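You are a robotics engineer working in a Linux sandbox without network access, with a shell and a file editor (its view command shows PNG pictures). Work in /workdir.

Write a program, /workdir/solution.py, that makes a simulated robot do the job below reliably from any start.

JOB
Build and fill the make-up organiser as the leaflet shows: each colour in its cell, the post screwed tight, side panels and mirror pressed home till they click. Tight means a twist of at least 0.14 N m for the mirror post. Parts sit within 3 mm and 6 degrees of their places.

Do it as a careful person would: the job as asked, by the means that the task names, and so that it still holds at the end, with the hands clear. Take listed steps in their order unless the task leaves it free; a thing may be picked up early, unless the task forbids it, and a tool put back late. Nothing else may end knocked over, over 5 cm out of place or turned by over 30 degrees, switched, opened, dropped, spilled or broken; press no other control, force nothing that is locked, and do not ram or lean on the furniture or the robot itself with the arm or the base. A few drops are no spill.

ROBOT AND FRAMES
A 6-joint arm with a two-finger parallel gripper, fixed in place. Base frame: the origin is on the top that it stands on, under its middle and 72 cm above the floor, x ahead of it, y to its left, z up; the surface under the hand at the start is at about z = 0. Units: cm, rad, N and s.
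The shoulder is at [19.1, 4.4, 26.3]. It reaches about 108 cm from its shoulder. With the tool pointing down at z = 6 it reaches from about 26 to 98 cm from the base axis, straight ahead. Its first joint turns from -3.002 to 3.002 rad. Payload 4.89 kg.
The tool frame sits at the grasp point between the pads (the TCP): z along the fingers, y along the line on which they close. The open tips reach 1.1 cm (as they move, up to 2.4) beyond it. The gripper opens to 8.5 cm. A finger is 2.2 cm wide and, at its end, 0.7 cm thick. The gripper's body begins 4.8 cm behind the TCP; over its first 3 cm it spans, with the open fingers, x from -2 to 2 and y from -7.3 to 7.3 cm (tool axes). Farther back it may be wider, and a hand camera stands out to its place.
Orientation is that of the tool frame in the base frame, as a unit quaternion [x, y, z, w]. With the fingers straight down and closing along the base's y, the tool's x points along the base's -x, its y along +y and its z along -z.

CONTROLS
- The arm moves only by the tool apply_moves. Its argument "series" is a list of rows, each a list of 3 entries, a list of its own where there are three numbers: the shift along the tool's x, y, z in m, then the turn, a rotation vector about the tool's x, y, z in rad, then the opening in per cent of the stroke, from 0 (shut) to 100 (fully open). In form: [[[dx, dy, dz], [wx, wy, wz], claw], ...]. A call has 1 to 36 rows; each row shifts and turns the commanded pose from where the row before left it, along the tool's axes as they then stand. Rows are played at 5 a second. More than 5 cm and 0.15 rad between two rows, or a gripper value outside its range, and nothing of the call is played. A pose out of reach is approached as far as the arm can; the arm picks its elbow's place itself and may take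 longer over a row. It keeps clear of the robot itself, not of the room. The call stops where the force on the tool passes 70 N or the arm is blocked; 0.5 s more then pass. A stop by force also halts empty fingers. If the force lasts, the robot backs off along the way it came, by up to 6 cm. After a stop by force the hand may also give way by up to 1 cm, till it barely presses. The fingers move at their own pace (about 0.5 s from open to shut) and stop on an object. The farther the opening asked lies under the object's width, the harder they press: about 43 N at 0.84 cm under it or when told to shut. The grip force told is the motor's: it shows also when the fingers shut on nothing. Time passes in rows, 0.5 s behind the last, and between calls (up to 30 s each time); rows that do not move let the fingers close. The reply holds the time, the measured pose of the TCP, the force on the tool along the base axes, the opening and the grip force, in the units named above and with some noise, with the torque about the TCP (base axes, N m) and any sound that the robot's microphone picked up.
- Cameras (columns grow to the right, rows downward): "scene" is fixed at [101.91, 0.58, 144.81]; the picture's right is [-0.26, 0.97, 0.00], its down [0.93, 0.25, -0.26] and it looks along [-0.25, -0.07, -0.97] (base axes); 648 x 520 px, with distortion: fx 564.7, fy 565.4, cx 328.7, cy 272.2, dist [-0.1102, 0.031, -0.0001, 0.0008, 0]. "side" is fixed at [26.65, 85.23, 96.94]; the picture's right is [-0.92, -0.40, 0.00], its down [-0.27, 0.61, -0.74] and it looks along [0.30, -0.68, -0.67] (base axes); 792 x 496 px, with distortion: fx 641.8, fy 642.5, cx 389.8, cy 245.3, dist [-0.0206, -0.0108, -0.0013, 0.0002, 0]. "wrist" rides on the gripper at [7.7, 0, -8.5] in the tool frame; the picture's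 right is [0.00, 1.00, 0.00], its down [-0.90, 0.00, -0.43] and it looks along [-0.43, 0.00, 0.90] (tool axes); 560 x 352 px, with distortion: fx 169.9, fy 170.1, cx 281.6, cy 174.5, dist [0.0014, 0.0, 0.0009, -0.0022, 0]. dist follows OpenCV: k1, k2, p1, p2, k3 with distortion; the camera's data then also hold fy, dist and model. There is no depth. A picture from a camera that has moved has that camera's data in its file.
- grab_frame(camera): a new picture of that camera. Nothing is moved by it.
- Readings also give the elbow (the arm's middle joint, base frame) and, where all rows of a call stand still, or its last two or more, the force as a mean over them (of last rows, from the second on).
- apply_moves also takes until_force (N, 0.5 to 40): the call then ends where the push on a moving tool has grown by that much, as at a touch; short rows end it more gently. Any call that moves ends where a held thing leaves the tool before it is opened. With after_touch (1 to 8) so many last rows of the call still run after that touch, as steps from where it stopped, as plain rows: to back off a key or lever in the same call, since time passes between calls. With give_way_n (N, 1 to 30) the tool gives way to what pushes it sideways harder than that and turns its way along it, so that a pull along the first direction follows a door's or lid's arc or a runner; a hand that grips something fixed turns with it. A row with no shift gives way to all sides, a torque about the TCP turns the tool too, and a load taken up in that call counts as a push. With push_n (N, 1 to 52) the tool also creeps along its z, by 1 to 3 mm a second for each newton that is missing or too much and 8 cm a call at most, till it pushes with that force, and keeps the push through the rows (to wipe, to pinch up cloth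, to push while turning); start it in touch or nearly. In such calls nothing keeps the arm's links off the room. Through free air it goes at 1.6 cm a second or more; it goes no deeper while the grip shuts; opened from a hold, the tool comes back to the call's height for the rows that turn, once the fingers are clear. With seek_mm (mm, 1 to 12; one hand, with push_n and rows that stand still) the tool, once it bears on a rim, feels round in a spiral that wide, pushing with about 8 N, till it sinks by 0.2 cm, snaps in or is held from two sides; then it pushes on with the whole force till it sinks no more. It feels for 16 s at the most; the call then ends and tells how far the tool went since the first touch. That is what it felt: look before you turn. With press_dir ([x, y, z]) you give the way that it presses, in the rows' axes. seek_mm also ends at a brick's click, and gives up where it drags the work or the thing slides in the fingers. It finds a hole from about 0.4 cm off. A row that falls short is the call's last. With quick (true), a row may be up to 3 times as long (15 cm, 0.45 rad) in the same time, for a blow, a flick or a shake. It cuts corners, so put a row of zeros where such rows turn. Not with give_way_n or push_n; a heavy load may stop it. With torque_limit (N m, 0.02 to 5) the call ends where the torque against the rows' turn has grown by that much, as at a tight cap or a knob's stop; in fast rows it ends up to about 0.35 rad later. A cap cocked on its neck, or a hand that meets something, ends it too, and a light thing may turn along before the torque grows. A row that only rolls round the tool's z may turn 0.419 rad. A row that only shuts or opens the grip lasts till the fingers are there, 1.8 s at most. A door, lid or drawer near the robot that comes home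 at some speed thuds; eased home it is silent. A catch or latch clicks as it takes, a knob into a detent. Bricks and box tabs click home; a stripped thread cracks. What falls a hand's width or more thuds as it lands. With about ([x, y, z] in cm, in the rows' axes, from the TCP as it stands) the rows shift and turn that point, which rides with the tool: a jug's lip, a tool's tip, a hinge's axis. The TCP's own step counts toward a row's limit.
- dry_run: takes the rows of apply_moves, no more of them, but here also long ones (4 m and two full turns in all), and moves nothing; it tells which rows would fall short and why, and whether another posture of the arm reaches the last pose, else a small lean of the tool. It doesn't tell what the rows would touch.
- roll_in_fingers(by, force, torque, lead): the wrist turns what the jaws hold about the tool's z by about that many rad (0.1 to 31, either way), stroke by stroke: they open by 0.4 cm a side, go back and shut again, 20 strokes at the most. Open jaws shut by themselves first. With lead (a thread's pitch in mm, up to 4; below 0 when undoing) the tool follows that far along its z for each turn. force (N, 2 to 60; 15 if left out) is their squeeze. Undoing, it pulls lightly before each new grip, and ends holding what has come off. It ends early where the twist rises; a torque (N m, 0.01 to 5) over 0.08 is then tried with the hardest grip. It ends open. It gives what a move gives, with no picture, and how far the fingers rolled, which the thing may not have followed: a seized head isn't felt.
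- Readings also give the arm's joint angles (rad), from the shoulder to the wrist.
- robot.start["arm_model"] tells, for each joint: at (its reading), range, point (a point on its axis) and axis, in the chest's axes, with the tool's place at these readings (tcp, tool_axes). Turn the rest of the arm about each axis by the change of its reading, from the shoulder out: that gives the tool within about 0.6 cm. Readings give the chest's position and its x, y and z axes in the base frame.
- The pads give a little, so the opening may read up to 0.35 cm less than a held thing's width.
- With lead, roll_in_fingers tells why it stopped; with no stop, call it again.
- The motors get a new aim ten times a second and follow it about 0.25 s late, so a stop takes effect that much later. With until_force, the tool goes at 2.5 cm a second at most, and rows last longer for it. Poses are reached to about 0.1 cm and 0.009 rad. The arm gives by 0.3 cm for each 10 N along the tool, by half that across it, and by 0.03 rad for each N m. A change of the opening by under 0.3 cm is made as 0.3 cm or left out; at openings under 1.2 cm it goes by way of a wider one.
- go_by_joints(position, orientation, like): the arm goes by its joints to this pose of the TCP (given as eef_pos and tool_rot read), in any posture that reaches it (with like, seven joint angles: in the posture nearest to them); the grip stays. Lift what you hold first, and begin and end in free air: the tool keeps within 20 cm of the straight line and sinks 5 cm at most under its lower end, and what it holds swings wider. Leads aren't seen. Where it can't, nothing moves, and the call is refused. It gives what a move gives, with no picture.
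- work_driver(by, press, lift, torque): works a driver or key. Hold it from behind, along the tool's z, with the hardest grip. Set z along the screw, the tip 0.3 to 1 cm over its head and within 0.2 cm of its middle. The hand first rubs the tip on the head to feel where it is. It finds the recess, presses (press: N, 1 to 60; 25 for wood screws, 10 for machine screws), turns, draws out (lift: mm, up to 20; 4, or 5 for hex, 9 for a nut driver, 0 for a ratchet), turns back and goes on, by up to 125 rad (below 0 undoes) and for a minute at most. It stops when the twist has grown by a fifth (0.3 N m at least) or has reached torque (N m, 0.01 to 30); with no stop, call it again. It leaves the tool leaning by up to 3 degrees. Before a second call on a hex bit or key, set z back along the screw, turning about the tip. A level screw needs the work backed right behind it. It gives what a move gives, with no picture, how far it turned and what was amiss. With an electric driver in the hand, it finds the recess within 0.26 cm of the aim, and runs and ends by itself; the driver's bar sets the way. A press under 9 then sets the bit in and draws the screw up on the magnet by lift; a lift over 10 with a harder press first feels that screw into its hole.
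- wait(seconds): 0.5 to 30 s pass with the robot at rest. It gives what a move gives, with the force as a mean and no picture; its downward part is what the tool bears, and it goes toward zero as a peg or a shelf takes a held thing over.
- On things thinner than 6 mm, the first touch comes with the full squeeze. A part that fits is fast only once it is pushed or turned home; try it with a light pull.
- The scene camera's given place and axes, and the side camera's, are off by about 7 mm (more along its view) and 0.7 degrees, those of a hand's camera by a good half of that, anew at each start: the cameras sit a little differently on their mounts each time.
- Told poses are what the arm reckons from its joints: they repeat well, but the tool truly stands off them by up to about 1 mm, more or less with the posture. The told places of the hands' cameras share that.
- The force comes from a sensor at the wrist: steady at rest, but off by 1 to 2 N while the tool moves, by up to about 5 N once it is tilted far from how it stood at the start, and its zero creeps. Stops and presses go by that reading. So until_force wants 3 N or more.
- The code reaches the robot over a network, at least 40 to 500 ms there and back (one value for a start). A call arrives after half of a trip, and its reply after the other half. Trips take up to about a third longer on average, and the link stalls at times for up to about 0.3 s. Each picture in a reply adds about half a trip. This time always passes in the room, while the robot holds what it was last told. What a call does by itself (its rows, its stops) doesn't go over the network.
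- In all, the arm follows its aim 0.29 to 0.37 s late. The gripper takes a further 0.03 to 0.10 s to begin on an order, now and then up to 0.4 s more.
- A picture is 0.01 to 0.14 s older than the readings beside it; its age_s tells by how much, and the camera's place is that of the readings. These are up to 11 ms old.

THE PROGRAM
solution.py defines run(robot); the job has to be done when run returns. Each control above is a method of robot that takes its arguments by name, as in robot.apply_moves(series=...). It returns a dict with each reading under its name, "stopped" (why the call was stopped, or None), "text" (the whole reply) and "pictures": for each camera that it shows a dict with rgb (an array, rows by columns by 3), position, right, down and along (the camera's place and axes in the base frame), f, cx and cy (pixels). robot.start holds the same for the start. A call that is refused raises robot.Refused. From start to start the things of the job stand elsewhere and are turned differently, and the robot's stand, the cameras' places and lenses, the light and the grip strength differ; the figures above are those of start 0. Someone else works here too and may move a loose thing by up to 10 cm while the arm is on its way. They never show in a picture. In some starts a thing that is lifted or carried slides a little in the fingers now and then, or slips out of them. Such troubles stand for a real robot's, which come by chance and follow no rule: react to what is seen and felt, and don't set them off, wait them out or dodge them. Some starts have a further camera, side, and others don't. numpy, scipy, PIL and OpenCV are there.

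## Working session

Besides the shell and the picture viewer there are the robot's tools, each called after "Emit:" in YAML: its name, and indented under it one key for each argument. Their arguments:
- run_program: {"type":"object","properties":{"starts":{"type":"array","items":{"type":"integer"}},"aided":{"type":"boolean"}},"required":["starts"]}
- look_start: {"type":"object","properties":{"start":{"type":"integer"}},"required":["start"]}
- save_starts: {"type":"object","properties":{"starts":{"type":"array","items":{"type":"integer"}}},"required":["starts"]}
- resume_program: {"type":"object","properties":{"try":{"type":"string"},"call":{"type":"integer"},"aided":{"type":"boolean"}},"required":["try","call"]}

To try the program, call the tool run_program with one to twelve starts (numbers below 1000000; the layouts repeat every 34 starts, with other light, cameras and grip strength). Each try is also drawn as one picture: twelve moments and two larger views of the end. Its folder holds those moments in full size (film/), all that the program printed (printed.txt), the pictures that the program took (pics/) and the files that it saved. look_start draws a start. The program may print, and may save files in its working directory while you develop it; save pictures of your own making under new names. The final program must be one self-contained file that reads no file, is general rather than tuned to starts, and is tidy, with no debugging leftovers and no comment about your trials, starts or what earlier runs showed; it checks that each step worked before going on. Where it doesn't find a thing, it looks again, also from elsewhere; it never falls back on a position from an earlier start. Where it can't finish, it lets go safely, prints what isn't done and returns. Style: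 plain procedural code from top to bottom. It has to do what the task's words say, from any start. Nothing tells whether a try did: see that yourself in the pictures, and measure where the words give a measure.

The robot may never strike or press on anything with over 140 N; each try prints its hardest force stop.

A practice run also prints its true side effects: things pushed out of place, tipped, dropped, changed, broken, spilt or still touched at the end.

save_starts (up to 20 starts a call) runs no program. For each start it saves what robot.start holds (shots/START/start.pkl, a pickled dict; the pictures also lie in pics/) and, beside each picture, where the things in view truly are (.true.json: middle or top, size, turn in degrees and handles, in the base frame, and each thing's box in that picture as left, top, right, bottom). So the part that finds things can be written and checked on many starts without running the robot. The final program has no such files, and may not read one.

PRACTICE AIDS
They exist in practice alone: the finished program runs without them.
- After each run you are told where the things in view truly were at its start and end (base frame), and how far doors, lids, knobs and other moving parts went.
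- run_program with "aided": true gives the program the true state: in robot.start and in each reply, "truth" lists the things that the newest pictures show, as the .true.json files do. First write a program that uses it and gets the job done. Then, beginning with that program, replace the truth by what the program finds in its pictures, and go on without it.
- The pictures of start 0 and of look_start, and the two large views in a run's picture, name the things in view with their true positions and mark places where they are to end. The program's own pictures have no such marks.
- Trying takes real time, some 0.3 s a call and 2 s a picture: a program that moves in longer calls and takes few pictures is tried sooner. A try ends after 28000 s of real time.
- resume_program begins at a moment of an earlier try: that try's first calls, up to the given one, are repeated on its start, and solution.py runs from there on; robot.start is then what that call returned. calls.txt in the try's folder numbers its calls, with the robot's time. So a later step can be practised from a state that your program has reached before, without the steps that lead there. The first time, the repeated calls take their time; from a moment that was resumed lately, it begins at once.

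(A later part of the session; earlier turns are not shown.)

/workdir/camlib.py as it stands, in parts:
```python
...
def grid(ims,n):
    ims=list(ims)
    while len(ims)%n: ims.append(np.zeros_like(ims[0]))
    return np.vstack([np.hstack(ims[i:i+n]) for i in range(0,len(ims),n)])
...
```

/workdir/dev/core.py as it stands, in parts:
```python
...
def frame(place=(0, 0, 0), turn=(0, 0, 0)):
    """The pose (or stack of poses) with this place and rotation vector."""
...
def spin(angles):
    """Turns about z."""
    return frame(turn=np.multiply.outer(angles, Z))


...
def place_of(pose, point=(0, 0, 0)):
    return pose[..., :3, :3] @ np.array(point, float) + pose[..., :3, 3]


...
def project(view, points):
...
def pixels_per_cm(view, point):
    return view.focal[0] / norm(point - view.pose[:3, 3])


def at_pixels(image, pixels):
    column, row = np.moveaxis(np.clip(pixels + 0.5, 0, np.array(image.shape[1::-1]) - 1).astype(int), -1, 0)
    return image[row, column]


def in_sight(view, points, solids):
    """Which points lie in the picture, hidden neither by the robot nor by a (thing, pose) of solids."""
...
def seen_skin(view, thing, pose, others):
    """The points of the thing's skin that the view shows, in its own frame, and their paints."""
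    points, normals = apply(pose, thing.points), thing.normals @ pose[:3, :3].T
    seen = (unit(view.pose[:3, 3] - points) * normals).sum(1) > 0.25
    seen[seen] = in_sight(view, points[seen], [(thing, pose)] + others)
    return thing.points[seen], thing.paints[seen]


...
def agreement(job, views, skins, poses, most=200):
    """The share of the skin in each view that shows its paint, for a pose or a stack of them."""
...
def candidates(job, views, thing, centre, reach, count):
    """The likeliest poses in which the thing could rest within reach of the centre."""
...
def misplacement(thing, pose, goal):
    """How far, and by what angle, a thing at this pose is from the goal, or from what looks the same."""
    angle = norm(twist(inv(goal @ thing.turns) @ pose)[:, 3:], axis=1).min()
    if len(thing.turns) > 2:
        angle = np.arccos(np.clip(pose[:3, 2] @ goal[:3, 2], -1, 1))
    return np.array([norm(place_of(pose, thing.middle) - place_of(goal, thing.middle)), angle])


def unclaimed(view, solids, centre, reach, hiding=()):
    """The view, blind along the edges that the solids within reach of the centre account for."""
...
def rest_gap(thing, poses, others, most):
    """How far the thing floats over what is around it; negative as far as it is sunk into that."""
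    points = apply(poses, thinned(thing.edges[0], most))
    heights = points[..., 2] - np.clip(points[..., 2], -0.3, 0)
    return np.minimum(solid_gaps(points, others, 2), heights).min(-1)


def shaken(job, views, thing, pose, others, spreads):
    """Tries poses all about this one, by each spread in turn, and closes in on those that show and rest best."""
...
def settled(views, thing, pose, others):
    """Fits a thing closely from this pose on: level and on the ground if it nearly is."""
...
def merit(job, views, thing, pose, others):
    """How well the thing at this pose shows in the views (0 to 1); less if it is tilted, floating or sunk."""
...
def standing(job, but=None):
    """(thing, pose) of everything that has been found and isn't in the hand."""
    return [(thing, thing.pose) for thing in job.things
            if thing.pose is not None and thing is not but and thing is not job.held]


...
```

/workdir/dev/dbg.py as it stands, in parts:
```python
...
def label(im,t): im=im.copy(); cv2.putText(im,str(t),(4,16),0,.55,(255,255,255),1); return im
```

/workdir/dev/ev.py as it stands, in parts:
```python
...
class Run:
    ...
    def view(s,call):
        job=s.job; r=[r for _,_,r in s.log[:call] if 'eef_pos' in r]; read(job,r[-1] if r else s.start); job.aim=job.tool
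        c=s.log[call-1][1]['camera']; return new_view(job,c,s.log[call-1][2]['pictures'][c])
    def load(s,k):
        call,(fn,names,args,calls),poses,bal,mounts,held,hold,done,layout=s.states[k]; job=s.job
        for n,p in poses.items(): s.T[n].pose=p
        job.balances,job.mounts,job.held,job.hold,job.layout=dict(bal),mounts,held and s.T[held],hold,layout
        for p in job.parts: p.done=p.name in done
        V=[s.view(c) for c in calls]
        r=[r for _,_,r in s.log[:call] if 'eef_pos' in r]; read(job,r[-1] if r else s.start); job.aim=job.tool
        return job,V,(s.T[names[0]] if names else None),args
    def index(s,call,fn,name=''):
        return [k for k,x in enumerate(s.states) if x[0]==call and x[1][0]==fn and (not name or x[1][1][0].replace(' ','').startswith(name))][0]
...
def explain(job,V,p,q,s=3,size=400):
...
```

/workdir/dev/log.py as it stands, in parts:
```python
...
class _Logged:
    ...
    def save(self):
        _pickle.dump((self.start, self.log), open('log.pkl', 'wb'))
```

Emit:
run_program:
  starts: [54,70,71,72,73,74,76,77,78,79]

```text
start 54: the program ran to its end; ended at 1030 s after 464 calls; force stops 0; side effects: none; picture: runs/018_start54/film.png
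truly, at the start (base frame, cm): organiser base middle [67.2, -6.4, 1.8], turned 135.0 degrees; long divider middle [82.7, -33.9, 2.4], turned 139.0 degrees; short divider middle [94.0, -33.9, 2.4], turned -131.0 degrees; short divider middle [81.2, -22.7, 2.4], turned -131.0 degrees; nail varnish bottle middle [96.5, -18.1, 4.4], turned 139.0 degrees; nail varnish bottle middle [89.9, -30.3, 4.4], turned 139.0 degrees; nail varnish bottle middle [93.3, -23.4, 4.4], turned -175.0 degrees; nail varnish bottle middle [85.3, -26.3, 4.4], turned 139.0 degrees; nail varnish bottle middle [101.3, -28.5, 4.4], turned -162.0 degrees; nail varnish bottle middle [91.0, -8.8, 4.4], turned -169.0 degrees; top panel middle [54.4, 27.4, 1.6], turned 54.0 degrees; little drawer middle [46.4, 32.5, 2.8], turned -127.0 degrees; ring dish middle [46.2, 18.2, 2.2], turned 135.0 degrees; brush cup middle [39.8, 26.1, 4.5], turned 27.0 degrees; side panel middle [53.7, 10.6, 3.8], turned 135.0 degrees; side panel middle [50.2, 14.2, 3.8], turned 135.0 degrees
truly, at the end (base frame, cm): organiser base middle [66.8, -6.7, 1.8], turned 136.0 degrees; long divider middle [73.9, -10.9, 2.9], turned 136.0 degrees; short divider middle [72.6, -9.6, 2.9], turned -135.0 degrees; short divider middle [75.3, -12.2, 2.9], turned -134.0 degrees; nail varnish bottle middle [75.3, -14.9, 4.9], turned 138.0 degrees; nail varnish bottle middle [72.6, -12.4, 4.9], turned 141.0 degrees; nail varnish bottle middle [69.9, -9.8, 4.9], turned -176.0 degrees; nail varnish bottle middle [78.1, -12.2, 4.9], turned 142.0 degrees; nail varnish bottle middle [75.3, -9.5, 4.9], turned 157.0 degrees; nail varnish bottle middle [72.6, -6.9, 4.9], turned -166.0 degrees; top panel middle [66.2, -2.5, 6.1], turned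 135.0 degrees; little drawer middle [66.9, -1.7, 3.3], turned 136.0 degrees; ring dish middle [66.3, -2.4, 7.5], turned 120.0 degrees; brush cup middle [60.5, 3.2, 5.0], turned -9.0 degrees; side panel middle [68.5, -4.7, 3.5], turned 136.0 degrees; side panel middle [63.9, -0.2, 3.5], turned 136.0 degrees
drawer: it does not go in
The organiser is built and filled.
calls 464 cpu 161

start 70: the program ran to its end; ended at 1487 s after 653 calls; force stops 0; side effects: none; picture: runs/018_start70/film.png
truly, at the start (base frame, cm): organiser base middle [63.6, -9.9, 1.8], turned 135.0 degrees; long divider middle [79.6, -36.1, 2.4], turned 135.0 degrees; short divider middle [90.9, -36.9, 2.4], turned -135.0 degrees; short divider middle [78.9, -24.7, 2.4], turned -135.0 degrees; nail varnish bottle middle [94.5, -21.3, 4.4], turned 135.0 degrees; nail varnish bottle middle [87.0, -32.9, 4.4], turned 135.0 degrees; nail varnish bottle middle [86.8, -17.7, 4.4], turned 135.0 degrees; nail varnish bottle middle [82.8, -28.7, 4.4], turned 135.0 degrees; nail varnish bottle middle [91.0, -15.0, 4.4], turned 122.0 degrees; nail varnish bottle middle [88.1, -23.7, 4.4], turned -79.0 degrees; top panel middle [57.0, 20.3, 1.5], turned 113.0 degrees; little drawer middle [49.5, 26.7, 2.8], turned 141.0 degrees; ring dish middle [42.4, 13.7, 2.2], turned 136.0 degrees; brush cup middle [35.5, 17.0, 4.5], turned 136.0 degrees; side panel middle [50.1, 6.2, 3.8], turned 136.0 degrees; side panel middle [46.5, 9.7, 3.8], turned 136.0 degrees
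truly, at the end (base frame, cm): organiser base middle [63.6, -10.1, 1.8], turned 135.0 degrees; long divider middle [70.7, -14.4, 2.9], turned 135.0 degrees; short divider middle [72.0, -15.8, 2.9], turned -135.0 degrees; short divider middle [69.3, -13.1, 2.9], turned -135.0 degrees; nail varnish bottle middle [72.0, -18.7, 4.9], turned 123.0 degrees; nail varnish bottle middle [69.4, -15.8, 4.9], turned 141.0 degrees; nail varnish bottle middle [66.7, -13.2, 4.9], turned 138.0 degrees; nail varnish bottle middle [74.7, -15.9, 4.9], turned 137.0 degrees; nail varnish bottle middle [72.1, -13.2, 4.9], turned 130.0 degrees; nail varnish bottle middle [69.3, -10.5, 4.9], turned -71.0 degrees; top panel middle [63.0, -5.9, 6.1], turned -45.0 degrees; little drawer middle [63.6, -5.1, 3.3], turned 135.0 degrees; ring dish middle [62.9, -5.9, 7.5], turned 119.0 degrees; brush cup middle [57.4, -0.2, 5.0], turned 88.0 degrees; side panel middle [65.3, -8.1, 3.5], turned 135.0 degrees; side panel middle [60.7, -3.6, 3.5], turned 135.0 degrees
left short divider: it does not go in
left short divider: it does not go in
left short divider: it does not go in
top panel: stopped in row 1: the held thing left the tool; the commanded pose is now the measured one
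The organiser is built and filled.
calls 653 cpu 224

start 71: the program ran to its end; ended at 955 s after 416 calls; force stops 0; side effects: none; picture: runs/018_start71/film.png
truly, at the start (base frame, cm): organiser base middle [60.1, -13.4, 1.8], turned 135.0 degrees; long divider middle [75.7, -40.6, 2.4], turned 136.0 degrees; short divider middle [87.0, -41.2, 2.4], turned -134.0 degrees; short divider middle [74.8, -29.3, 2.4], turned -134.0 degrees; nail varnish bottle middle [90.3, -25.5, 4.4], turned 136.0 degrees; nail varnish bottle middle [83.1, -37.3, 4.4], turned 136.0 degrees; nail varnish bottle middle [93.5, -36.0, 4.4], turned 26.0 degrees; nail varnish bottle middle [88.8, -33.1, 4.4], turned 11.0 degrees; nail varnish bottle middle [98.0, -28.8, 4.4], turned 31.0 degrees; nail varnish bottle middle [81.7, -19.6, 4.4], turned -89.0 degrees; top panel middle [51.3, 16.2, 2.1], turned 11.0 degrees; little drawer middle [39.4, 26.3, 2.7], turned 109.0 degrees; ring dish middle [39.0, 10.6, 2.2], turned 135.0 degrees; brush cup middle [27.2, 21.7, 2.4], turned 44.0 degrees; side panel middle [46.6, 3.0, 3.8], turned 135.0 degrees; side panel middle [43.1, 6.6, 3.8], turned 135.0 degrees
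truly, at the end (base frame, cm): organiser base middle [60.1, -13.4, 1.8], turned 135.0 degrees; long divider middle [67.2, -17.8, 2.9], turned 135.0 degrees; short divider middle [68.4, -19.2, 2.9], turned -135.0 degrees; short divider middle [65.8, -16.5, 2.9], turned -135.0 degrees; nail varnish bottle middle [68.5, -21.8, 4.9], turned 129.0 degrees; nail varnish bottle middle [65.9, -19.1, 4.9], turned 138.0 degrees; nail varnish bottle middle [63.2, -16.7, 4.9], turned 28.0 degrees; nail varnish bottle middle [71.2, -19.0, 4.9], turned 7.0 degrees; nail varnish bottle middle [68.5, -16.5, 4.9], turned 22.0 degrees; nail varnish bottle middle [65.9, -13.8, 4.9], turned -89.0 degrees; top panel middle [59.6, -9.2, 6.1], turned -45.0 degrees; little drawer middle [60.2, -8.5, 3.3], turned 135.0 degrees; ring dish middle [59.6, -9.1, 7.5], turned 116.0 degrees; brush cup middle [53.9, -3.5, 5.0], turned 12.0 degrees; side panel middle [61.8, -11.5, 3.5], turned 135.0 degrees; side panel middle [57.3, -6.9, 3.5], turned 135.0 degrees
red bottle: it slipped out of the fingers
The organiser is built and filled.
calls 416 cpu 141

start 72: the program ran to its end; ended at 932 s after 436 calls; force stops 0; side effects: none; picture: runs/018_start72/film.png
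truly, at the start (base frame, cm): organiser base middle [60.1, -13.4, 1.8], turned 135.0 degrees; long divider middle [75.4, -39.8, 2.4], turned 130.0 degrees; short divider middle [86.6, -41.5, 2.4], turned -140.0 degrees; short divider middle [75.7, -28.4, 2.4], turned -140.0 degrees; nail varnish bottle middle [91.5, -26.3, 4.4], turned 130.0 degrees; nail varnish bottle middle [83.1, -37.3, 4.4], turned 130.0 degrees; nail varnish bottle middle [90.3, -19.8, 4.4], turned 43.0 degrees; nail varnish bottle middle [79.2, -32.7, 4.4], turned 130.0 degrees; nail varnish bottle middle [95.9, -36.2, 4.4], turned 107.0 degrees; nail varnish bottle middle [80.3, -22.2, 4.4], turned 69.0 degrees; top panel middle [54.7, 14.4, 1.9], turned -110.0 degrees; little drawer middle [42.2, 22.3, 2.8], turned -42.0 degrees; ring dish middle [39.1, 11.1, 2.2], turned 135.0 degrees; brush cup middle [35.5, 16.8, 4.5], turned -128.0 degrees; side panel middle [46.7, 3.5, 3.8], turned 135.0 degrees; side panel middle [43.1, 7.1, 3.8], turned 135.0 degrees
truly, at the end (base frame, cm): organiser base middle [59.9, -13.5, 1.8], turned 135.0 degrees; long divider middle [67.0, -17.8, 2.9], turned 135.0 degrees; short divider middle [65.7, -16.4, 2.9], turned -135.0 degrees; short divider middle [68.4, -19.2, 2.9], turned -135.0 degrees; nail varnish bottle middle [68.4, -21.7, 4.9], turned 124.0 degrees; nail varnish bottle middle [65.8, -19.0, 4.9], turned 116.0 degrees; nail varnish bottle middle [63.2, -16.5, 4.9], turned 35.0 degrees; nail varnish bottle middle [71.0, -19.1, 4.9], turned 137.0 degrees; nail varnish bottle middle [68.4, -16.4, 4.9], turned 101.0 degrees; nail varnish bottle middle [65.9, -13.8, 4.9], turned 69.0 degrees; top panel middle [59.3, -9.2, 6.1], turned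 -45.0 degrees; little drawer middle [60.2, -8.4, 3.3], turned 133.0 degrees; ring dish middle [59.3, -9.2, 7.5], turned 110.0 degrees; brush cup middle [53.6, -3.5, 5.0], turned -87.0 degrees; side panel middle [61.6, -11.5, 3.5], turned 135.0 degrees; side panel middle [57.1, -7.0, 3.5], turned 135.0 degrees
The organiser is built and filled.
calls 436 cpu 150

start 73: the program ran to its end; ended at 899 s after 390 calls; force stops 0; side effects: none; picture: runs/018_start73/film.png
truly, at the start (base frame, cm): organiser base middle [60.1, -13.4, 1.8], turned 135.0 degrees; long divider middle [76.0, -40.7, 2.4], turned 135.0 degrees; short divider middle [87.3, -41.4, 2.4], turned -135.0 degrees; short divider middle [75.3, -29.3, 2.4], turned -135.0 degrees; nail varnish bottle middle [90.9, -25.8, 4.4], turned 135.0 degrees; nail varnish bottle middle [83.4, -37.5, 4.4], turned 135.0 degrees; nail varnish bottle middle [89.2, -20.3, 4.4], turned -166.0 degrees; nail varnish bottle middle [76.8, -15.0, 1.5], turned -136.0 degrees; nail varnish bottle middle [94.0, -35.9, 4.4], turned -48.0 degrees; nail varnish bottle middle [82.7, -24.7, 4.4], turned -175.0 degrees; top panel middle [57.9, 10.9, 1.7], turned -3.0 degrees; little drawer middle [47.0, 25.1, 2.4], turned 153.0 degrees; ring dish middle [39.1, 11.1, 2.2], turned 135.0 degrees; brush cup middle [33.9, 17.5, 4.5], turned -127.0 degrees; side panel middle [46.7, 3.5, 3.8], turned 135.0 degrees; side panel middle [43.1, 7.1, 3.8], turned 135.0 degrees
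truly, at the end (base frame, cm): organiser base middle [60.1, -13.5, 1.8], turned 135.0 degrees; long divider middle [67.1, -17.9, 2.9], turned 135.0 degrees; short divider middle [68.6, -19.2, 2.9], turned -135.0 degrees; short divider middle [65.8, -16.6, 2.9], turned -135.0 degrees; nail varnish bottle middle [68.4, -22.0, 4.9], turned 134.0 degrees; nail varnish bottle middle [65.8, -19.2, 4.9], turned 134.0 degrees; nail varnish bottle middle [63.2, -16.4, 4.9], turned -176.0 degrees; nail varnish bottle middle [71.2, -19.0, 4.9], turned 85.0 degrees; nail varnish bottle middle [68.6, -16.7, 4.9], turned -50.0 degrees; nail varnish bottle middle [65.9, -14.0, 4.9], turned -179.0 degrees; top panel middle [59.6, -9.2, 6.1], turned -45.0 degrees; little drawer middle [60.2, -8.5, 3.3], turned 135.0 degrees; ring dish middle [59.5, -9.3, 7.5], turned 116.0 degrees; brush cup middle [53.8, -3.5, 5.0], turned -147.0 degrees; side panel middle [61.8, -11.5, 3.5], turned 135.0 degrees; side panel middle [57.3, -6.9, 3.5], turned 135.0 degrees
The organiser is built and filled.
calls 390 cpu 146

start 74: the program ran to its end; ended at 1859 s after 589 calls; force stops 0; side effects: none; picture: runs/018_start74/film.png
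truly, at the start (base frame, cm): organiser base middle [60.1, -13.4, 1.8], turned 135.0 degrees; long divider middle [76.0, -40.6, 2.4], turned 135.0 degrees; short divider middle [87.3, -41.3, 2.4], turned -135.0 degrees; short divider middle [75.3, -29.3, 2.4], turned -135.0 degrees; nail varnish bottle middle [90.9, -25.8, 4.4], turned 135.0 degrees; nail varnish bottle middle [83.4, -37.5, 4.4], turned 135.0 degrees; nail varnish bottle middle [88.0, -19.6, 4.4], turned -54.0 degrees; nail varnish bottle middle [83.9, -23.0, 4.4], turned -76.0 degrees; nail varnish bottle middle [94.9, -35.5, 4.4], turned -88.0 degrees; nail varnish bottle middle [86.1, -30.5, 4.4], turned 135.0 degrees; top panel middle [59.2, 10.3, 1.5], turned 104.0 degrees; little drawer middle [41.1, 30.1, 2.3], turned -179.0 degrees; ring dish middle [39.1, 11.1, 2.2], turned 135.0 degrees; brush cup middle [32.2, 14.5, 4.5], turned 135.0 degrees; side panel middle [46.7, 3.5, 3.8], turned 135.0 degrees; side panel middle [43.1, 7.1, 3.8], turned 135.0 degrees
truly, at the end (base frame, cm): organiser base middle [60.1, -13.4, 1.8], turned 135.0 degrees; long divider middle [67.1, -17.8, 2.9], turned 135.0 degrees; short divider middle [68.6, -19.1, 2.9], turned -135.0 degrees; short divider middle [65.9, -16.4, 2.9], turned -135.0 degrees; nail varnish bottle middle [90.7, -25.7, 4.4], turned 135.0 degrees; nail varnish bottle middle [83.3, -37.3, 4.4], turned 135.0 degrees; nail varnish bottle middle [87.8, -19.5, 4.4], turned -54.0 degrees; nail varnish bottle middle [83.7, -22.9, 4.4], turned -77.0 degrees; nail varnish bottle middle [94.7, -35.4, 4.4], turned -88.0 degrees; nail varnish bottle middle [86.0, -30.4, 4.4], turned 135.0 degrees; top panel middle [59.5, -9.2, 6.1], turned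 135.0 degrees; little drawer middle [41.0, 30.1, 2.3], turned -179.0 degrees; ring dish middle [39.1, 11.1, 2.2], turned 135.0 degrees; brush cup middle [32.2, 14.5, 4.5], turned 135.0 degrees; side panel middle [61.8, -11.4, 3.5], turned 135.0 degrees; side panel middle [57.3, -6.9, 3.5], turned 135.0 degrees
drawer: it is nowhere to be seen
drawer: it is nowhere to be seen
drawer: it is nowhere to be seen
drawer: it is nowhere to be seen
drawer: it is nowhere to be seen
drawer: it is nowhere to be seen
drawer: it is nowhere to be seen
drawer: it is nowhere to be seen
drawer: it is nowhere to be seen
drawer: it is nowhere to be seen
Cannot go on: the drawer does not get into its place
Not done: drawer, red bottle, pink bottle, orange bottle, blue bottle, teal bottle, yellow bottle, brush cup, ring dish, mirror post, mirror
calls 589 cpu 905

start 76: the program ran to its end; ended at 867 s after 417 calls; force stops 0; side effects: none; picture: runs/018_start76/film.png
truly, at the start (base frame, cm): organiser base middle [60.1, -13.4, 1.8], turned 135.0 degrees; long divider middle [76.0, -40.6, 2.4], turned 135.0 degrees; short divider middle [87.3, -41.3, 2.4], turned -135.0 degrees; short divider middle [75.3, -29.3, 2.4], turned -135.0 degrees; nail varnish bottle middle [90.9, -25.8, 4.4], turned 135.0 degrees; nail varnish bottle middle [83.4, -37.5, 4.4], turned 135.0 degrees; nail varnish bottle middle [87.6, -31.3, 4.4], turned 16.0 degrees; nail varnish bottle middle [88.1, -19.2, 4.4], turned -42.0 degrees; nail varnish bottle middle [84.5, -15.5, 4.4], turned 171.0 degrees; nail varnish bottle middle [97.5, -28.9, 4.4], turned 175.0 degrees; top panel middle [59.1, 11.0, 1.5], turned -81.0 degrees; little drawer middle [40.3, 20.2, 2.8], turned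 46.0 degrees; ring dish middle [39.1, 11.1, 2.2], turned 135.0 degrees; brush cup middle [33.0, 16.8, 4.5], turned -110.0 degrees; side panel middle [46.7, 3.5, 3.8], turned 135.0 degrees; side panel middle [43.1, 7.1, 3.8], turned 135.0 degrees
truly, at the end (base frame, cm): organiser base middle [60.0, -13.5, 1.8], turned 135.0 degrees; long divider middle [67.1, -17.9, 2.9], turned 135.0 degrees; short divider middle [68.4, -19.3, 2.9], turned -135.0 degrees; short divider middle [65.7, -16.6, 2.9], turned -135.0 degrees; nail varnish bottle middle [68.4, -21.9, 4.9], turned 134.0 degrees; nail varnish bottle middle [65.6, -19.2, 4.9], turned 131.0 degrees; nail varnish bottle middle [63.1, -16.4, 4.9], turned 19.0 degrees; nail varnish bottle middle [71.1, -19.2, 4.9], turned -42.0 degrees; nail varnish bottle middle [68.5, -16.5, 4.9], turned 155.0 degrees; nail varnish bottle middle [65.9, -13.9, 4.9], turned 158.0 degrees; top panel middle [59.4, -9.2, 6.1], turned -45.0 degrees; little drawer middle [60.1, -8.5, 3.3], turned 135.0 degrees; ring dish middle [59.5, -9.2, 7.5], turned 113.0 degrees; brush cup middle [53.9, -3.5, 5.0], turned -147.0 degrees; side panel middle [61.7, -11.5, 3.5], turned 135.0 degrees; side panel middle [57.2, -7.0, 3.5], turned 135.0 degrees
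blue bottle: it slipped out of the fingers
The organiser is built and filled.
calls 417 cpu 165

start 77: the program ran to its end; ended at 989 s after 447 calls; force stops 0; side effects: none; picture: runs/018_start77/film.png
truly, at the start (base frame, cm): organiser base middle [60.1, -13.4, 1.8], turned 135.0 degrees; long divider middle [75.1, -40.7, 2.4], turned 133.0 degrees; short divider middle [86.4, -41.7, 2.4], turned -137.0 degrees; short divider middle [74.7, -29.3, 2.4], turned -137.0 degrees; nail varnish bottle middle [90.3, -26.2, 4.4], turned 133.0 degrees; nail varnish bottle middle [82.6, -37.7, 4.4], turned 133.0 degrees; nail varnish bottle middle [85.5, -19.9, 4.4], turned 85.0 degrees; nail varnish bottle middle [78.4, -33.3, 4.4], turned 133.0 degrees; nail varnish bottle middle [97.3, -33.8, 4.4], turned 13.0 degrees; nail varnish bottle middle [82.8, -25.5, 4.4], turned 165.0 degrees; top panel middle [52.3, 13.3, 2.4], turned 114.0 degrees; little drawer middle [40.3, 23.5, 2.8], turned -70.0 degrees; ring dish middle [39.1, 11.1, 2.2], turned 135.0 degrees; brush cup middle [32.2, 14.5, 4.5], turned 135.0 degrees; side panel middle [46.7, 3.5, 3.8], turned 135.0 degrees; side panel middle [43.1, 7.1, 3.8], turned 135.0 degrees
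truly, at the end (base frame, cm): organiser base middle [59.9, -13.6, 1.8], turned 136.0 degrees; long divider middle [67.0, -17.8, 2.9], turned 136.0 degrees; short divider middle [68.4, -19.1, 2.9], turned -134.0 degrees; short divider middle [65.7, -16.6, 2.9], turned -134.0 degrees; nail varnish bottle middle [68.5, -21.7, 4.9], turned 136.0 degrees; nail varnish bottle middle [65.9, -19.2, 4.9], turned 119.0 degrees; nail varnish bottle middle [62.8, -16.7, 4.9], turned 86.0 degrees; nail varnish bottle middle [71.1, -18.9, 4.9], turned 147.0 degrees; nail varnish bottle middle [68.3, -16.4, 4.9], turned 19.0 degrees; nail varnish bottle middle [65.7, -13.8, 4.9], turned 161.0 degrees; top panel middle [59.2, -9.3, 6.1], turned 136.0 degrees; little drawer middle [59.9, -8.7, 3.3], turned 136.0 degrees; ring dish middle [59.2, -9.3, 7.5], turned 121.0 degrees; brush cup middle [53.4, -3.7, 5.0], turned 179.0 degrees; side panel middle [61.5, -11.6, 3.5], turned 136.0 degrees; side panel middle [56.9, -7.1, 3.5], turned 136.0 degrees
mirror post: it slipped out of the fingers
The organiser is built and filled.
calls 447 cpu 149

start 78: the program ran to its end; ended at 920 s after 410 calls; force stops 0; side effects: none; picture: runs/018_start78/film.png
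truly, at the start (base frame, cm): organiser base middle [60.1, -13.4, 1.8], turned 135.0 degrees; long divider middle [76.0, -40.7, 2.4], turned 135.0 degrees; short divider middle [87.3, -41.4, 2.4], turned -135.0 degrees; short divider middle [75.3, -29.3, 2.4], turned -135.0 degrees; nail varnish bottle middle [90.9, -25.8, 4.4], turned 135.0 degrees; nail varnish bottle middle [83.4, -37.5, 4.4], turned 135.0 degrees; nail varnish bottle middle [80.0, -22.1, 4.4], turned 152.0 degrees; nail varnish bottle middle [89.0, -20.7, 4.4], turned -117.0 degrees; nail varnish bottle middle [97.1, -35.1, 4.4], turned 76.0 degrees; nail varnish bottle middle [100.3, -23.9, 1.6], turned 135.0 degrees; top panel middle [55.7, 8.9, 1.6], turned 45.0 degrees; little drawer middle [44.5, 26.4, 2.7], turned -108.0 degrees; ring dish middle [39.1, 11.1, 2.2], turned 135.0 degrees; brush cup middle [34.2, 19.0, 4.5], turned 71.0 degrees; side panel middle [46.7, 3.5, 3.8], turned 135.0 degrees; side panel middle [43.1, 7.1, 3.8], turned 135.0 degrees
truly, at the end (base frame, cm): organiser base middle [60.1, -13.4, 1.8], turned 135.0 degrees; long divider middle [67.2, -17.8, 2.9], turned 135.0 degrees; short divider middle [68.5, -19.2, 2.9], turned -135.0 degrees; short divider middle [65.8, -16.4, 2.9], turned -135.0 degrees; nail varnish bottle middle [68.4, -21.9, 4.9], turned 128.0 degrees; nail varnish bottle middle [65.9, -19.0, 4.9], turned 130.0 degrees; nail varnish bottle middle [63.1, -16.4, 4.9], turned 141.0 degrees; nail varnish bottle middle [71.1, -19.1, 4.9], turned -125.0 degrees; nail varnish bottle middle [68.5, -16.4, 4.9], turned 17.0 degrees; nail varnish bottle middle [65.7, -13.7, 4.9], turned -80.0 degrees; top panel middle [59.5, -9.1, 6.1], turned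 135.0 degrees; little drawer middle [60.2, -8.5, 3.3], turned 135.0 degrees; ring dish middle [59.5, -9.1, 7.5], turned 123.0 degrees; brush cup middle [53.8, -3.5, 5.0], turned 14.0 degrees; side panel middle [61.8, -11.4, 3.5], turned 135.0 degrees; side panel middle [57.3, -6.9, 3.5], turned 135.0 degrees
The organiser is built and filled.
calls 410 cpu 154

start 79: the program ran to its end; ended at 939 s after 424 calls; force stops 0; side effects: none; picture: runs/018_start79/film.png
truly, at the start (base frame, cm): organiser base middle [56.6, -9.9, 1.8], turned 135.0 degrees; long divider middle [72.5, -36.7, 2.4], turned 131.0 degrees; short divider middle [83.7, -38.3, 2.4], turned -139.0 degrees; short divider middle [72.6, -25.4, 2.4], turned -139.0 degrees; nail varnish bottle middle [88.4, -23.1, 4.4], turned 131.0 degrees; nail varnish bottle middle [80.1, -34.1, 4.4], turned 131.0 degrees; nail varnish bottle middle [85.1, -18.6, 4.4], turned -52.0 degrees; nail varnish bottle middle [76.2, -29.6, 4.4], turned 131.0 degrees; nail varnish bottle middle [95.9, -29.6, 4.4], turned 144.0 degrees; nail varnish bottle middle [82.2, -25.6, 4.4], turned -33.0 degrees; top panel middle [51.4, 15.9, 2.2], turned 100.0 degrees; little drawer middle [41.4, 31.1, 2.4], turned 97.0 degrees; ring dish middle [35.6, 14.6, 2.2], turned 135.0 degrees; brush cup middle [32.8, 25.3, 4.5], turned -49.0 degrees; side panel middle [43.1, 7.1, 3.8], turned 135.0 degrees; side panel middle [39.6, 10.6, 3.8], turned 135.0 degrees
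truly, at the end (base frame, cm): organiser base middle [56.5, -9.9, 1.8], turned 135.0 degrees; long divider middle [63.6, -14.3, 2.9], turned 135.0 degrees; short divider middle [65.0, -15.7, 2.9], turned -135.0 degrees; short divider middle [62.3, -13.0, 2.9], turned -135.0 degrees; nail varnish bottle middle [65.0, -18.2, 4.9], turned 129.0 degrees; nail varnish bottle middle [62.3, -15.5, 4.9], turned 159.0 degrees; nail varnish bottle middle [59.7, -13.0, 4.9], turned -43.0 degrees; nail varnish bottle middle [67.8, -15.7, 4.9], turned 142.0 degrees; nail varnish bottle middle [65.0, -12.9, 4.9], turned 124.0 degrees; nail varnish bottle middle [62.4, -10.3, 4.9], turned -32.0 degrees; top panel middle [56.0, -5.7, 6.1], turned 135.0 degrees; little drawer middle [56.7, -5.0, 3.3], turned 135.0 degrees; ring dish middle [56.0, -5.7, 7.5], turned 110.0 degrees; brush cup middle [50.4, 0.0, 5.0], turned -80.0 degrees; side panel middle [58.3, -8.0, 3.5], turned 135.0 degrees; side panel middle [53.7, -3.4, 3.5], turned 135.0 degrees
drawer: it slipped out of the fingers
drawer: the fingers did not close on it as they should
The organiser is built and filled.
calls 424 cpu 182
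```

```bash
cd /workdir/runs; grep -n 'find drawer' 018_start74/trace.txt | cut -c1-120 | head -24; echo; grep -B14 -A12 '!!' 018_start54/trace.txt | cut -c1-140
```

```text
20:  22    52  find drawer 0.12    10s
23:  26    92  find drawer 0.15    8s
24:  30   106  find drawer 0.16    9s
26:  34   124  find drawer 0.18  [6.81 6.29 7.14] up -0.42 8s
27:  38   138  find drawer 0.11  [6.81 6.29 7.14] up -0.42 4s
29:  42   149  find drawer 0.11  [6.69 6.35 7.14] up -0.42 8s
30:  46   166  find drawer 0.41 [55.29  1.71] [-26.16 -37.89   4.62] up -0.00 7s
31:  50   183  find drawer 0.07  [-26.16 -37.89   4.62] up -0.00 3s
32:  54   194  find drawer 0.20 [72.1   0.98] [-33.6   33.81   3.71] up 0.03 7s
33:  58   208  find drawer 0.09  [-33.6   33.81   3.71] up 0.03 3s
97: 207   479  find drawer 0.16  [-33.55  33.83   3.66] up 0.03 4s
98: 211   490  find drawer 0.07  [-33.55  33.83   3.66] up 0.03 5s
99: 215   505  find drawer 0.14  [-33.55  33.83   3.66] up 0.03 8s
100: 219   519  find drawer 0.27 [59.98  1.38] [18.1   8.13 11.34] up -0.22 8s
101: 223   533  find drawer 0.10  [18.1   8.13 11.34] up -0.22 6s
103: 227   546  find drawer 0.10  [18.14  8.03 11.33] up -0.22 9s
105: 231   561  find drawer 0.12  [17.99  8.08 11.33] up -0.22 9s
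106: 235   579  find drawer 0.13  [17.99  8.08 11.33] up -0.22 8s
107: 239   595  find drawer 0.19 [29.56  2.73] [-12.22  -4.01   8.9 ] up -0.32 8s
108: 243   610  find drawer 0.12  [-12.22  -4.01   8.9 ] up -0.32 5s
111: 247   622  find drawer 0.11  [-12.12  -4.05   8.9 ] up -0.32 6s
113: 251   634  find drawer 0.14  [-12.14  -4.07   8.9 ] up -0.32 7s
114: 255   648  find drawer 0.10  [-12.14  -4.07   8.9 ] up -0.32 8s
115: 259   661  find drawer 0.11  [-12.14  -4.07   8.9 ] up -0.32 8s

 169   358  base True [-0.28 -0.04 -0.4 ]
 172   365  feel 3.5 short 2.76 miss [ 0.06  0.11 -0.03] F [ 1.9  1.7 -0.5] 
 175   369  base True [0.03 0.12 0.06]
 178   376  feel 3.5 short 2.87 miss [ 0.08  0.1  -0.06] F [ 3.   1.9 -0.4] 
 181   380  base True [-0.    0.   -0.03]
 184   387  feel 3.5 short 2.81 miss [ 0.05  0.12 -0.06] F [ 2.4  2.6 -0.7] 
 187   391  base True [0.05 0.07 0.1 ]
 190   398  feel 3.5 short 2.89 miss [ 0.08  0.11 -0.02] F [ 2.9  3.5 -0.4] 
 193   401  base True [ 0.04 -0.02  0.01]
 197   410  feel 3.5 short 2.76 miss [0.03 0.11 0.06] F [ 1.9  2.1 -0.8] 
 200   413  base True [-0.15  0.16 -0.08]
 203   420  feel 3.5 short 2.82 miss [-0.01  0.12  0.05] F [2.1 1.2 0.9] 
 206   424  base True [ 0.02  0.03 -0.06]
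 209   431  feel 3.5 short 2.78 miss [0.03 0.14 0.02] F [1.8 2.3 0.5] 
 210   434 !! insert it does not go in
 214   443  feel 4 short 0.76 miss [-0.01  0.02  0.15] F [-0.4 -0.4  2.5] 
 222   457  find base 0.30 [0.35 0.05] [ 0.  0. -0.]  2s
 222   457  base True [0.34 0.11 0.5 ]
 222   457  find drawer 0.39 [0.07 0.  ] [ -0.81 -12.38  -0.01]  6s
 222   457  plan 0.02 final 1 0 [ 0.  -1.7  1.3] 0s
 226   471  base True [ 0.03 -0.02  0.  ]
 226   471  find drawer 0.46 [0.05 0.01] [ -0.79 -12.4    0.01]  5s
 226   471  plan 0.00 final 0 0 [ 0.  -1.7  1.3] 0s
 228   482  feel 6 short 0.12 miss [0.03 0.09 0.12] F [-0.2  0.   0.1] 
 229   484  took True 5.64 44.6
 233   490  base True [0.   0.01 0.01]
 235   498  feel 3.5 short -0.07 miss [-0.06 -0.03  0.15] F [ 0.4  0.9 -0.2] 
```

View /workdir/runs/018_start74/film.png

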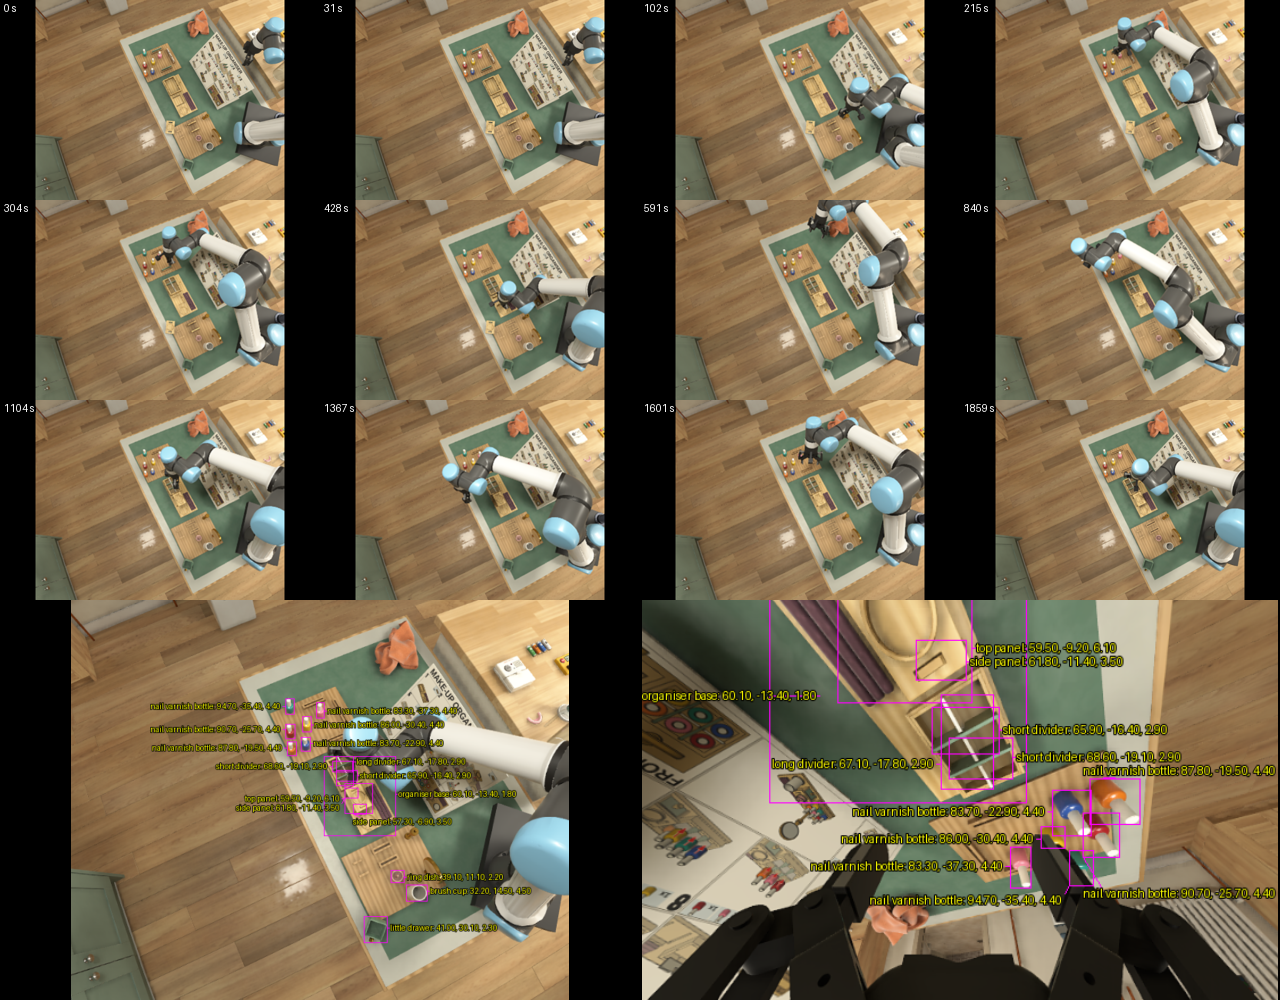

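```bash
cd /workdir/dev; cat > w1.py <<'E'
from ev import *
R=Run(18,74); c=np.array([41.1,30.1,2.3]); ims=[]
for i,(n,kw,r) in enumerate(R.log[:130],1):
    if n=='grab_frame':
        k=max([0]+[k for k,x in enumerate(R.states) if x[0]<=max(i,22)]); job,_,_,_=R.load(k); v=R.view(i)
        if in_sight(v,c[None],[])[0]:
            s=4 if kw['camera']=='wrist' else 6; px=project(v,c).astype(int); h=200//s
            im=cv2.copyMakeBorder(np.clip(v.soft*1.2,0,255).astype(np.uint8),h,h,h,h,0)[px[1]:px[1]+2*h,px[0]:px[0]+2*h]
            t=at_pixels(v.tints,project(v,c+np.array([[0,0,-1.5]])))[0]-job.balances[v.camera][0]
            ims.append(label(cv2.resize(im,(400,400),interpolation=cv2.INTER_CUBIC),'%d %s %.1f %s'%(i,kw['camera'],pixels_per_cm(v,c),t.round(2))))
print(len(ims), job.balances, place_of(inv(job.layout),c)); save('/tmp/a.png',grid(ims[:12],4))
E
python w1.py
```

```text
12 {'wrist': (array([ 0.138, -0.349,  5.167], dtype=float32), 0), 'scene': (array([ 0.246, -0.423,  5.11 ], dtype=float32), 0)} [ 43.978 -17.791   2.336]
```

View /tmp/a.png

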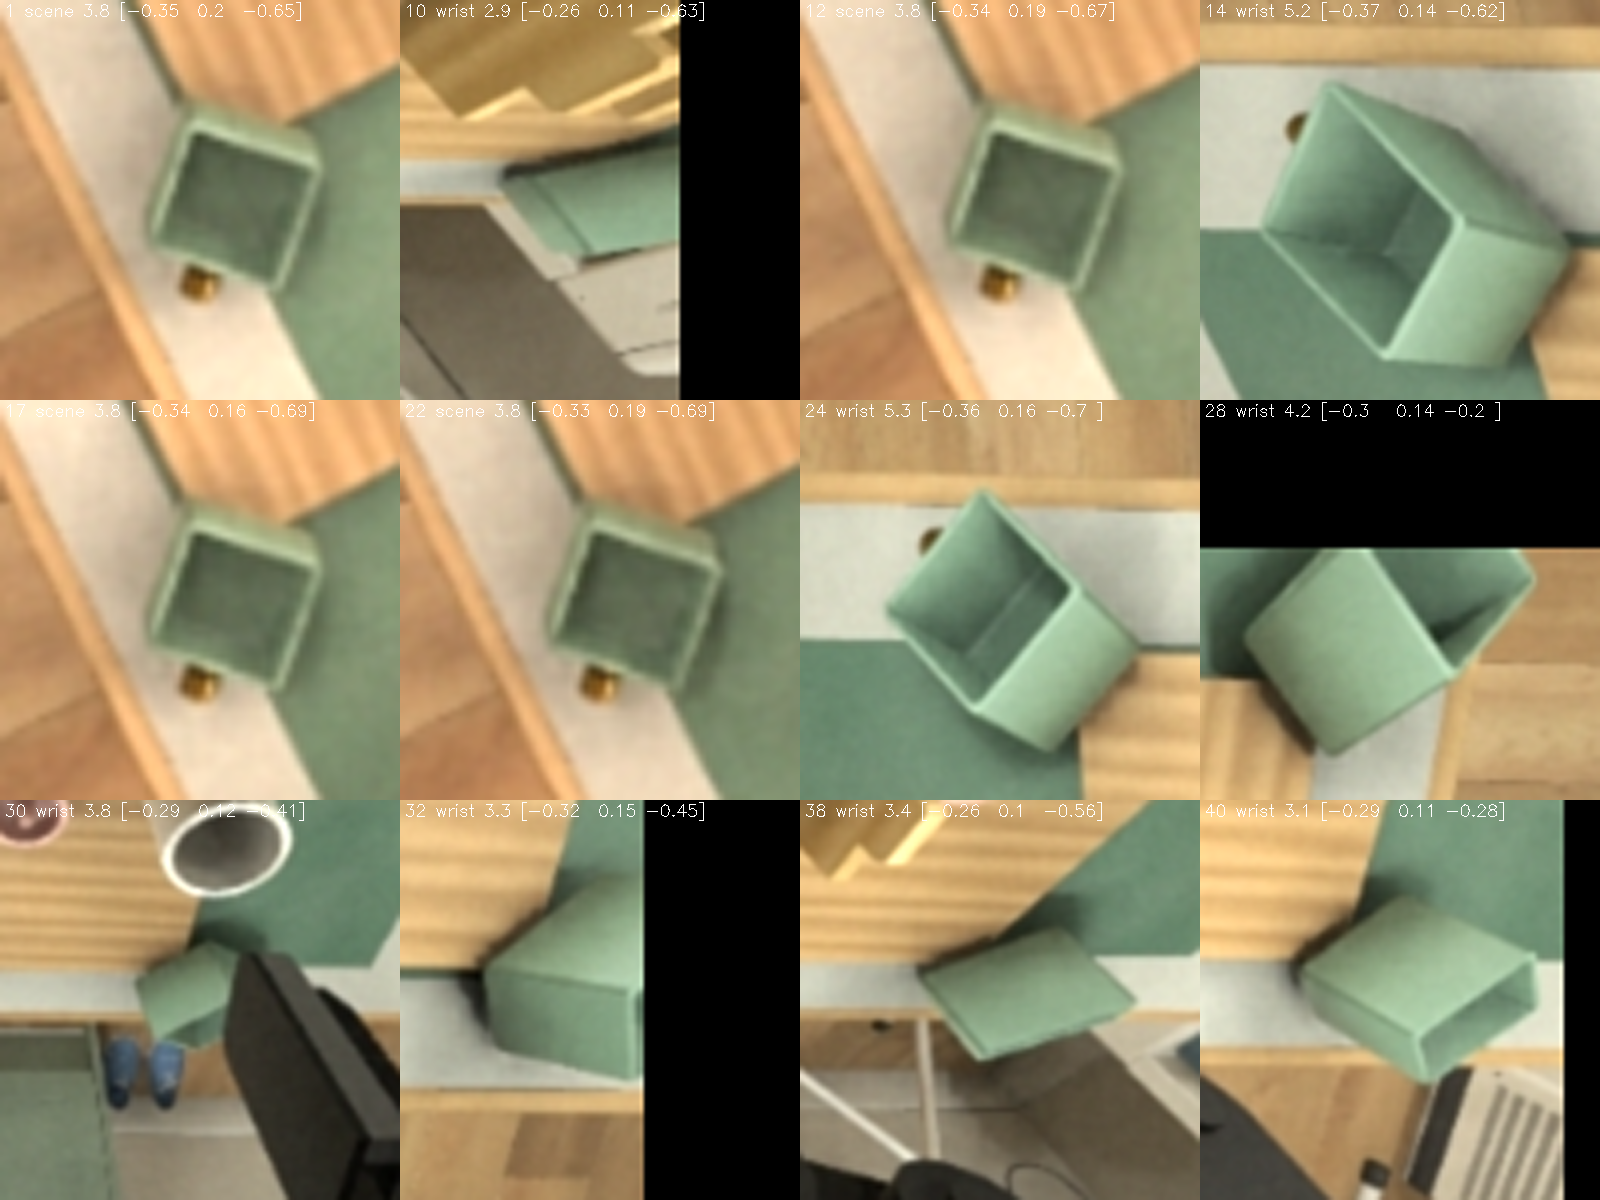

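```bash
cd /workdir/dev; cat > w2.py <<'E'
from ev import *
R=Run(18,74); c=np.array([41.1,30.1,2.3]); ims=[]
job,V,p,args=R.load(R.index(26,'find','drawer')); o=standing(job,p)
VV=[R.view(i) for i in (14,22,24,28)]
g=frame(c)@spin(np.radians(-179))@frame(turn=0.15*X)@frame(-p.middle)
best=max((settled(VV,p,shaken(job,VV,p,g,o,(.8,.4,.25)),o) for _ in range(5)),key=lambda q:merit(job,VV,p,q,o))
print(place_of(best,p.middle),best[2,2],merit(job,VV,p,best,o),rest_gap(p,best,o,400))
pickle.dump(best,open('/tmp/dr74.pkl','wb'))
for call in (22,26,30):
    job,V,p,args=R.load(R.index(call,'find','drawer')); o=standing(job,p); centre,reach=args[:2]
    print(call,'centre',centre,reach,'merit true',merit(job,V,p,best,o),'agree',agreement(job,V,[seen_skin(v,p,best,o) for v in V],best))
    ims+=explain(job,V,p,best)
    bare=[unclaimed(v,o,centre,1.4*reach) for v in V]; C=candidates(job,bare,p,centre,reach,60)
    e=np.array([misplacement(p,q,best) for q in C])
    print(' near',[(int(i),e[i].round(1)) for i in np.where(e[:,0]<4)[0]])
    print(' ',[place_of(inv(job.layout)@q,p.middle).round().astype(int).tolist() for q in C[:30]])
save('/tmp/a.png',grid(ims,4))
E
python w2.py; grep -h 'find drawer' ../runs/016_start6/trace.txt | head -4
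```

```text
[40.657 29.996  2.179] 0.9496067842589044 0.3695036000464329 0.0
22 centre [38.532  7.619 -0.013] 26 merit true 0.3835776721580899 agree 0.7539251713723628
 near [(44, array([0.9, 0.3])), (47, array([1.5, 3.1])), (50, array([1. , 3.1])), (57, array([0.8, 0.2]))]
  [[21, 7, 10], [19, 6, 7], [12, 14, 2], [21, 9, 10], [12, 14, 2], [19, 6, 8], [12, 15, 2], [19, 6, 6], [19, 9, 6], [20, 15, 2], [14, 14, 3], [24, 16, 2], [22, 16, 6], [33, 18, 2], [32, 18, 3], [32, 15, 2], [14, 15, 2], [12, 14, 3], [22, 11, 3], [24, 15, 1], [24, 16, 2], [40, 11, 9], [33, 17, 4], [33, 17, 2], [4, -5, 3], [34, 15, 4], [40, 16, 4], [34, 10, 10], [22, 21, 2], [40, 11, 9]]
26 centre [46.968 16.153 -0.024] 24 merit true 0.34744054375372113 agree 0.7297486629455082
 near []
  [[22, 11, 4], [23, 10, 5], [21, 11, 6], [22, 12, 4], [21, 12, 4], [22, 11, 4], [21, 7, 10], [20, 8, 9], [2, -7, 4], [32, 11, 9], [36, 16, 3], [26, 7, 10], [22, 4, 9], [34, 9, 11], [4, -5, 3], [31, 7, 10], [37, 9, 11], [30, 20, 3], [0, -9, 3], [0, -9, 4], [29, 19, 2], [36, 16, 4], [31, 10, 9], [35, 16, 4], [5, -5, 4], [27, 18, 3], [24, 5, 11], [33, 10, 10], [20, -5, 4], [21, 4, 10]]
30 centre [34.314  3.352 -0.008] 24 merit true 0.4569455206463069 agree 0.9638257027283295
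 near []
  [[8, -5, 5], [6, -1, 6], [20, 7, 5], [18, 8, 6], [17, 9, 2], [19, 9, 3], [8, -5, 5], [18, 8, 4], [39, 11, 5], [7, 0, 7], [41, 10, 5], [43, 9, 4], [21, 11, 5], [6, -2, 6], [40, 11, 4], [41, 11, 4], [43, 6, 4], [8, -5, 4], [21, 8, 11], [22, 9, 11], [1, 4, 3], [21, 7, 11], [43, 4, 4], [43, 2, 3], [46, 0, 2], [43, 4, 2], [0, 5, 3], [44, 1, 4], [44, -1, 2], [0, 4, 3]]grep: ../runs/016_start6/trace.txt: No such file or directory
```

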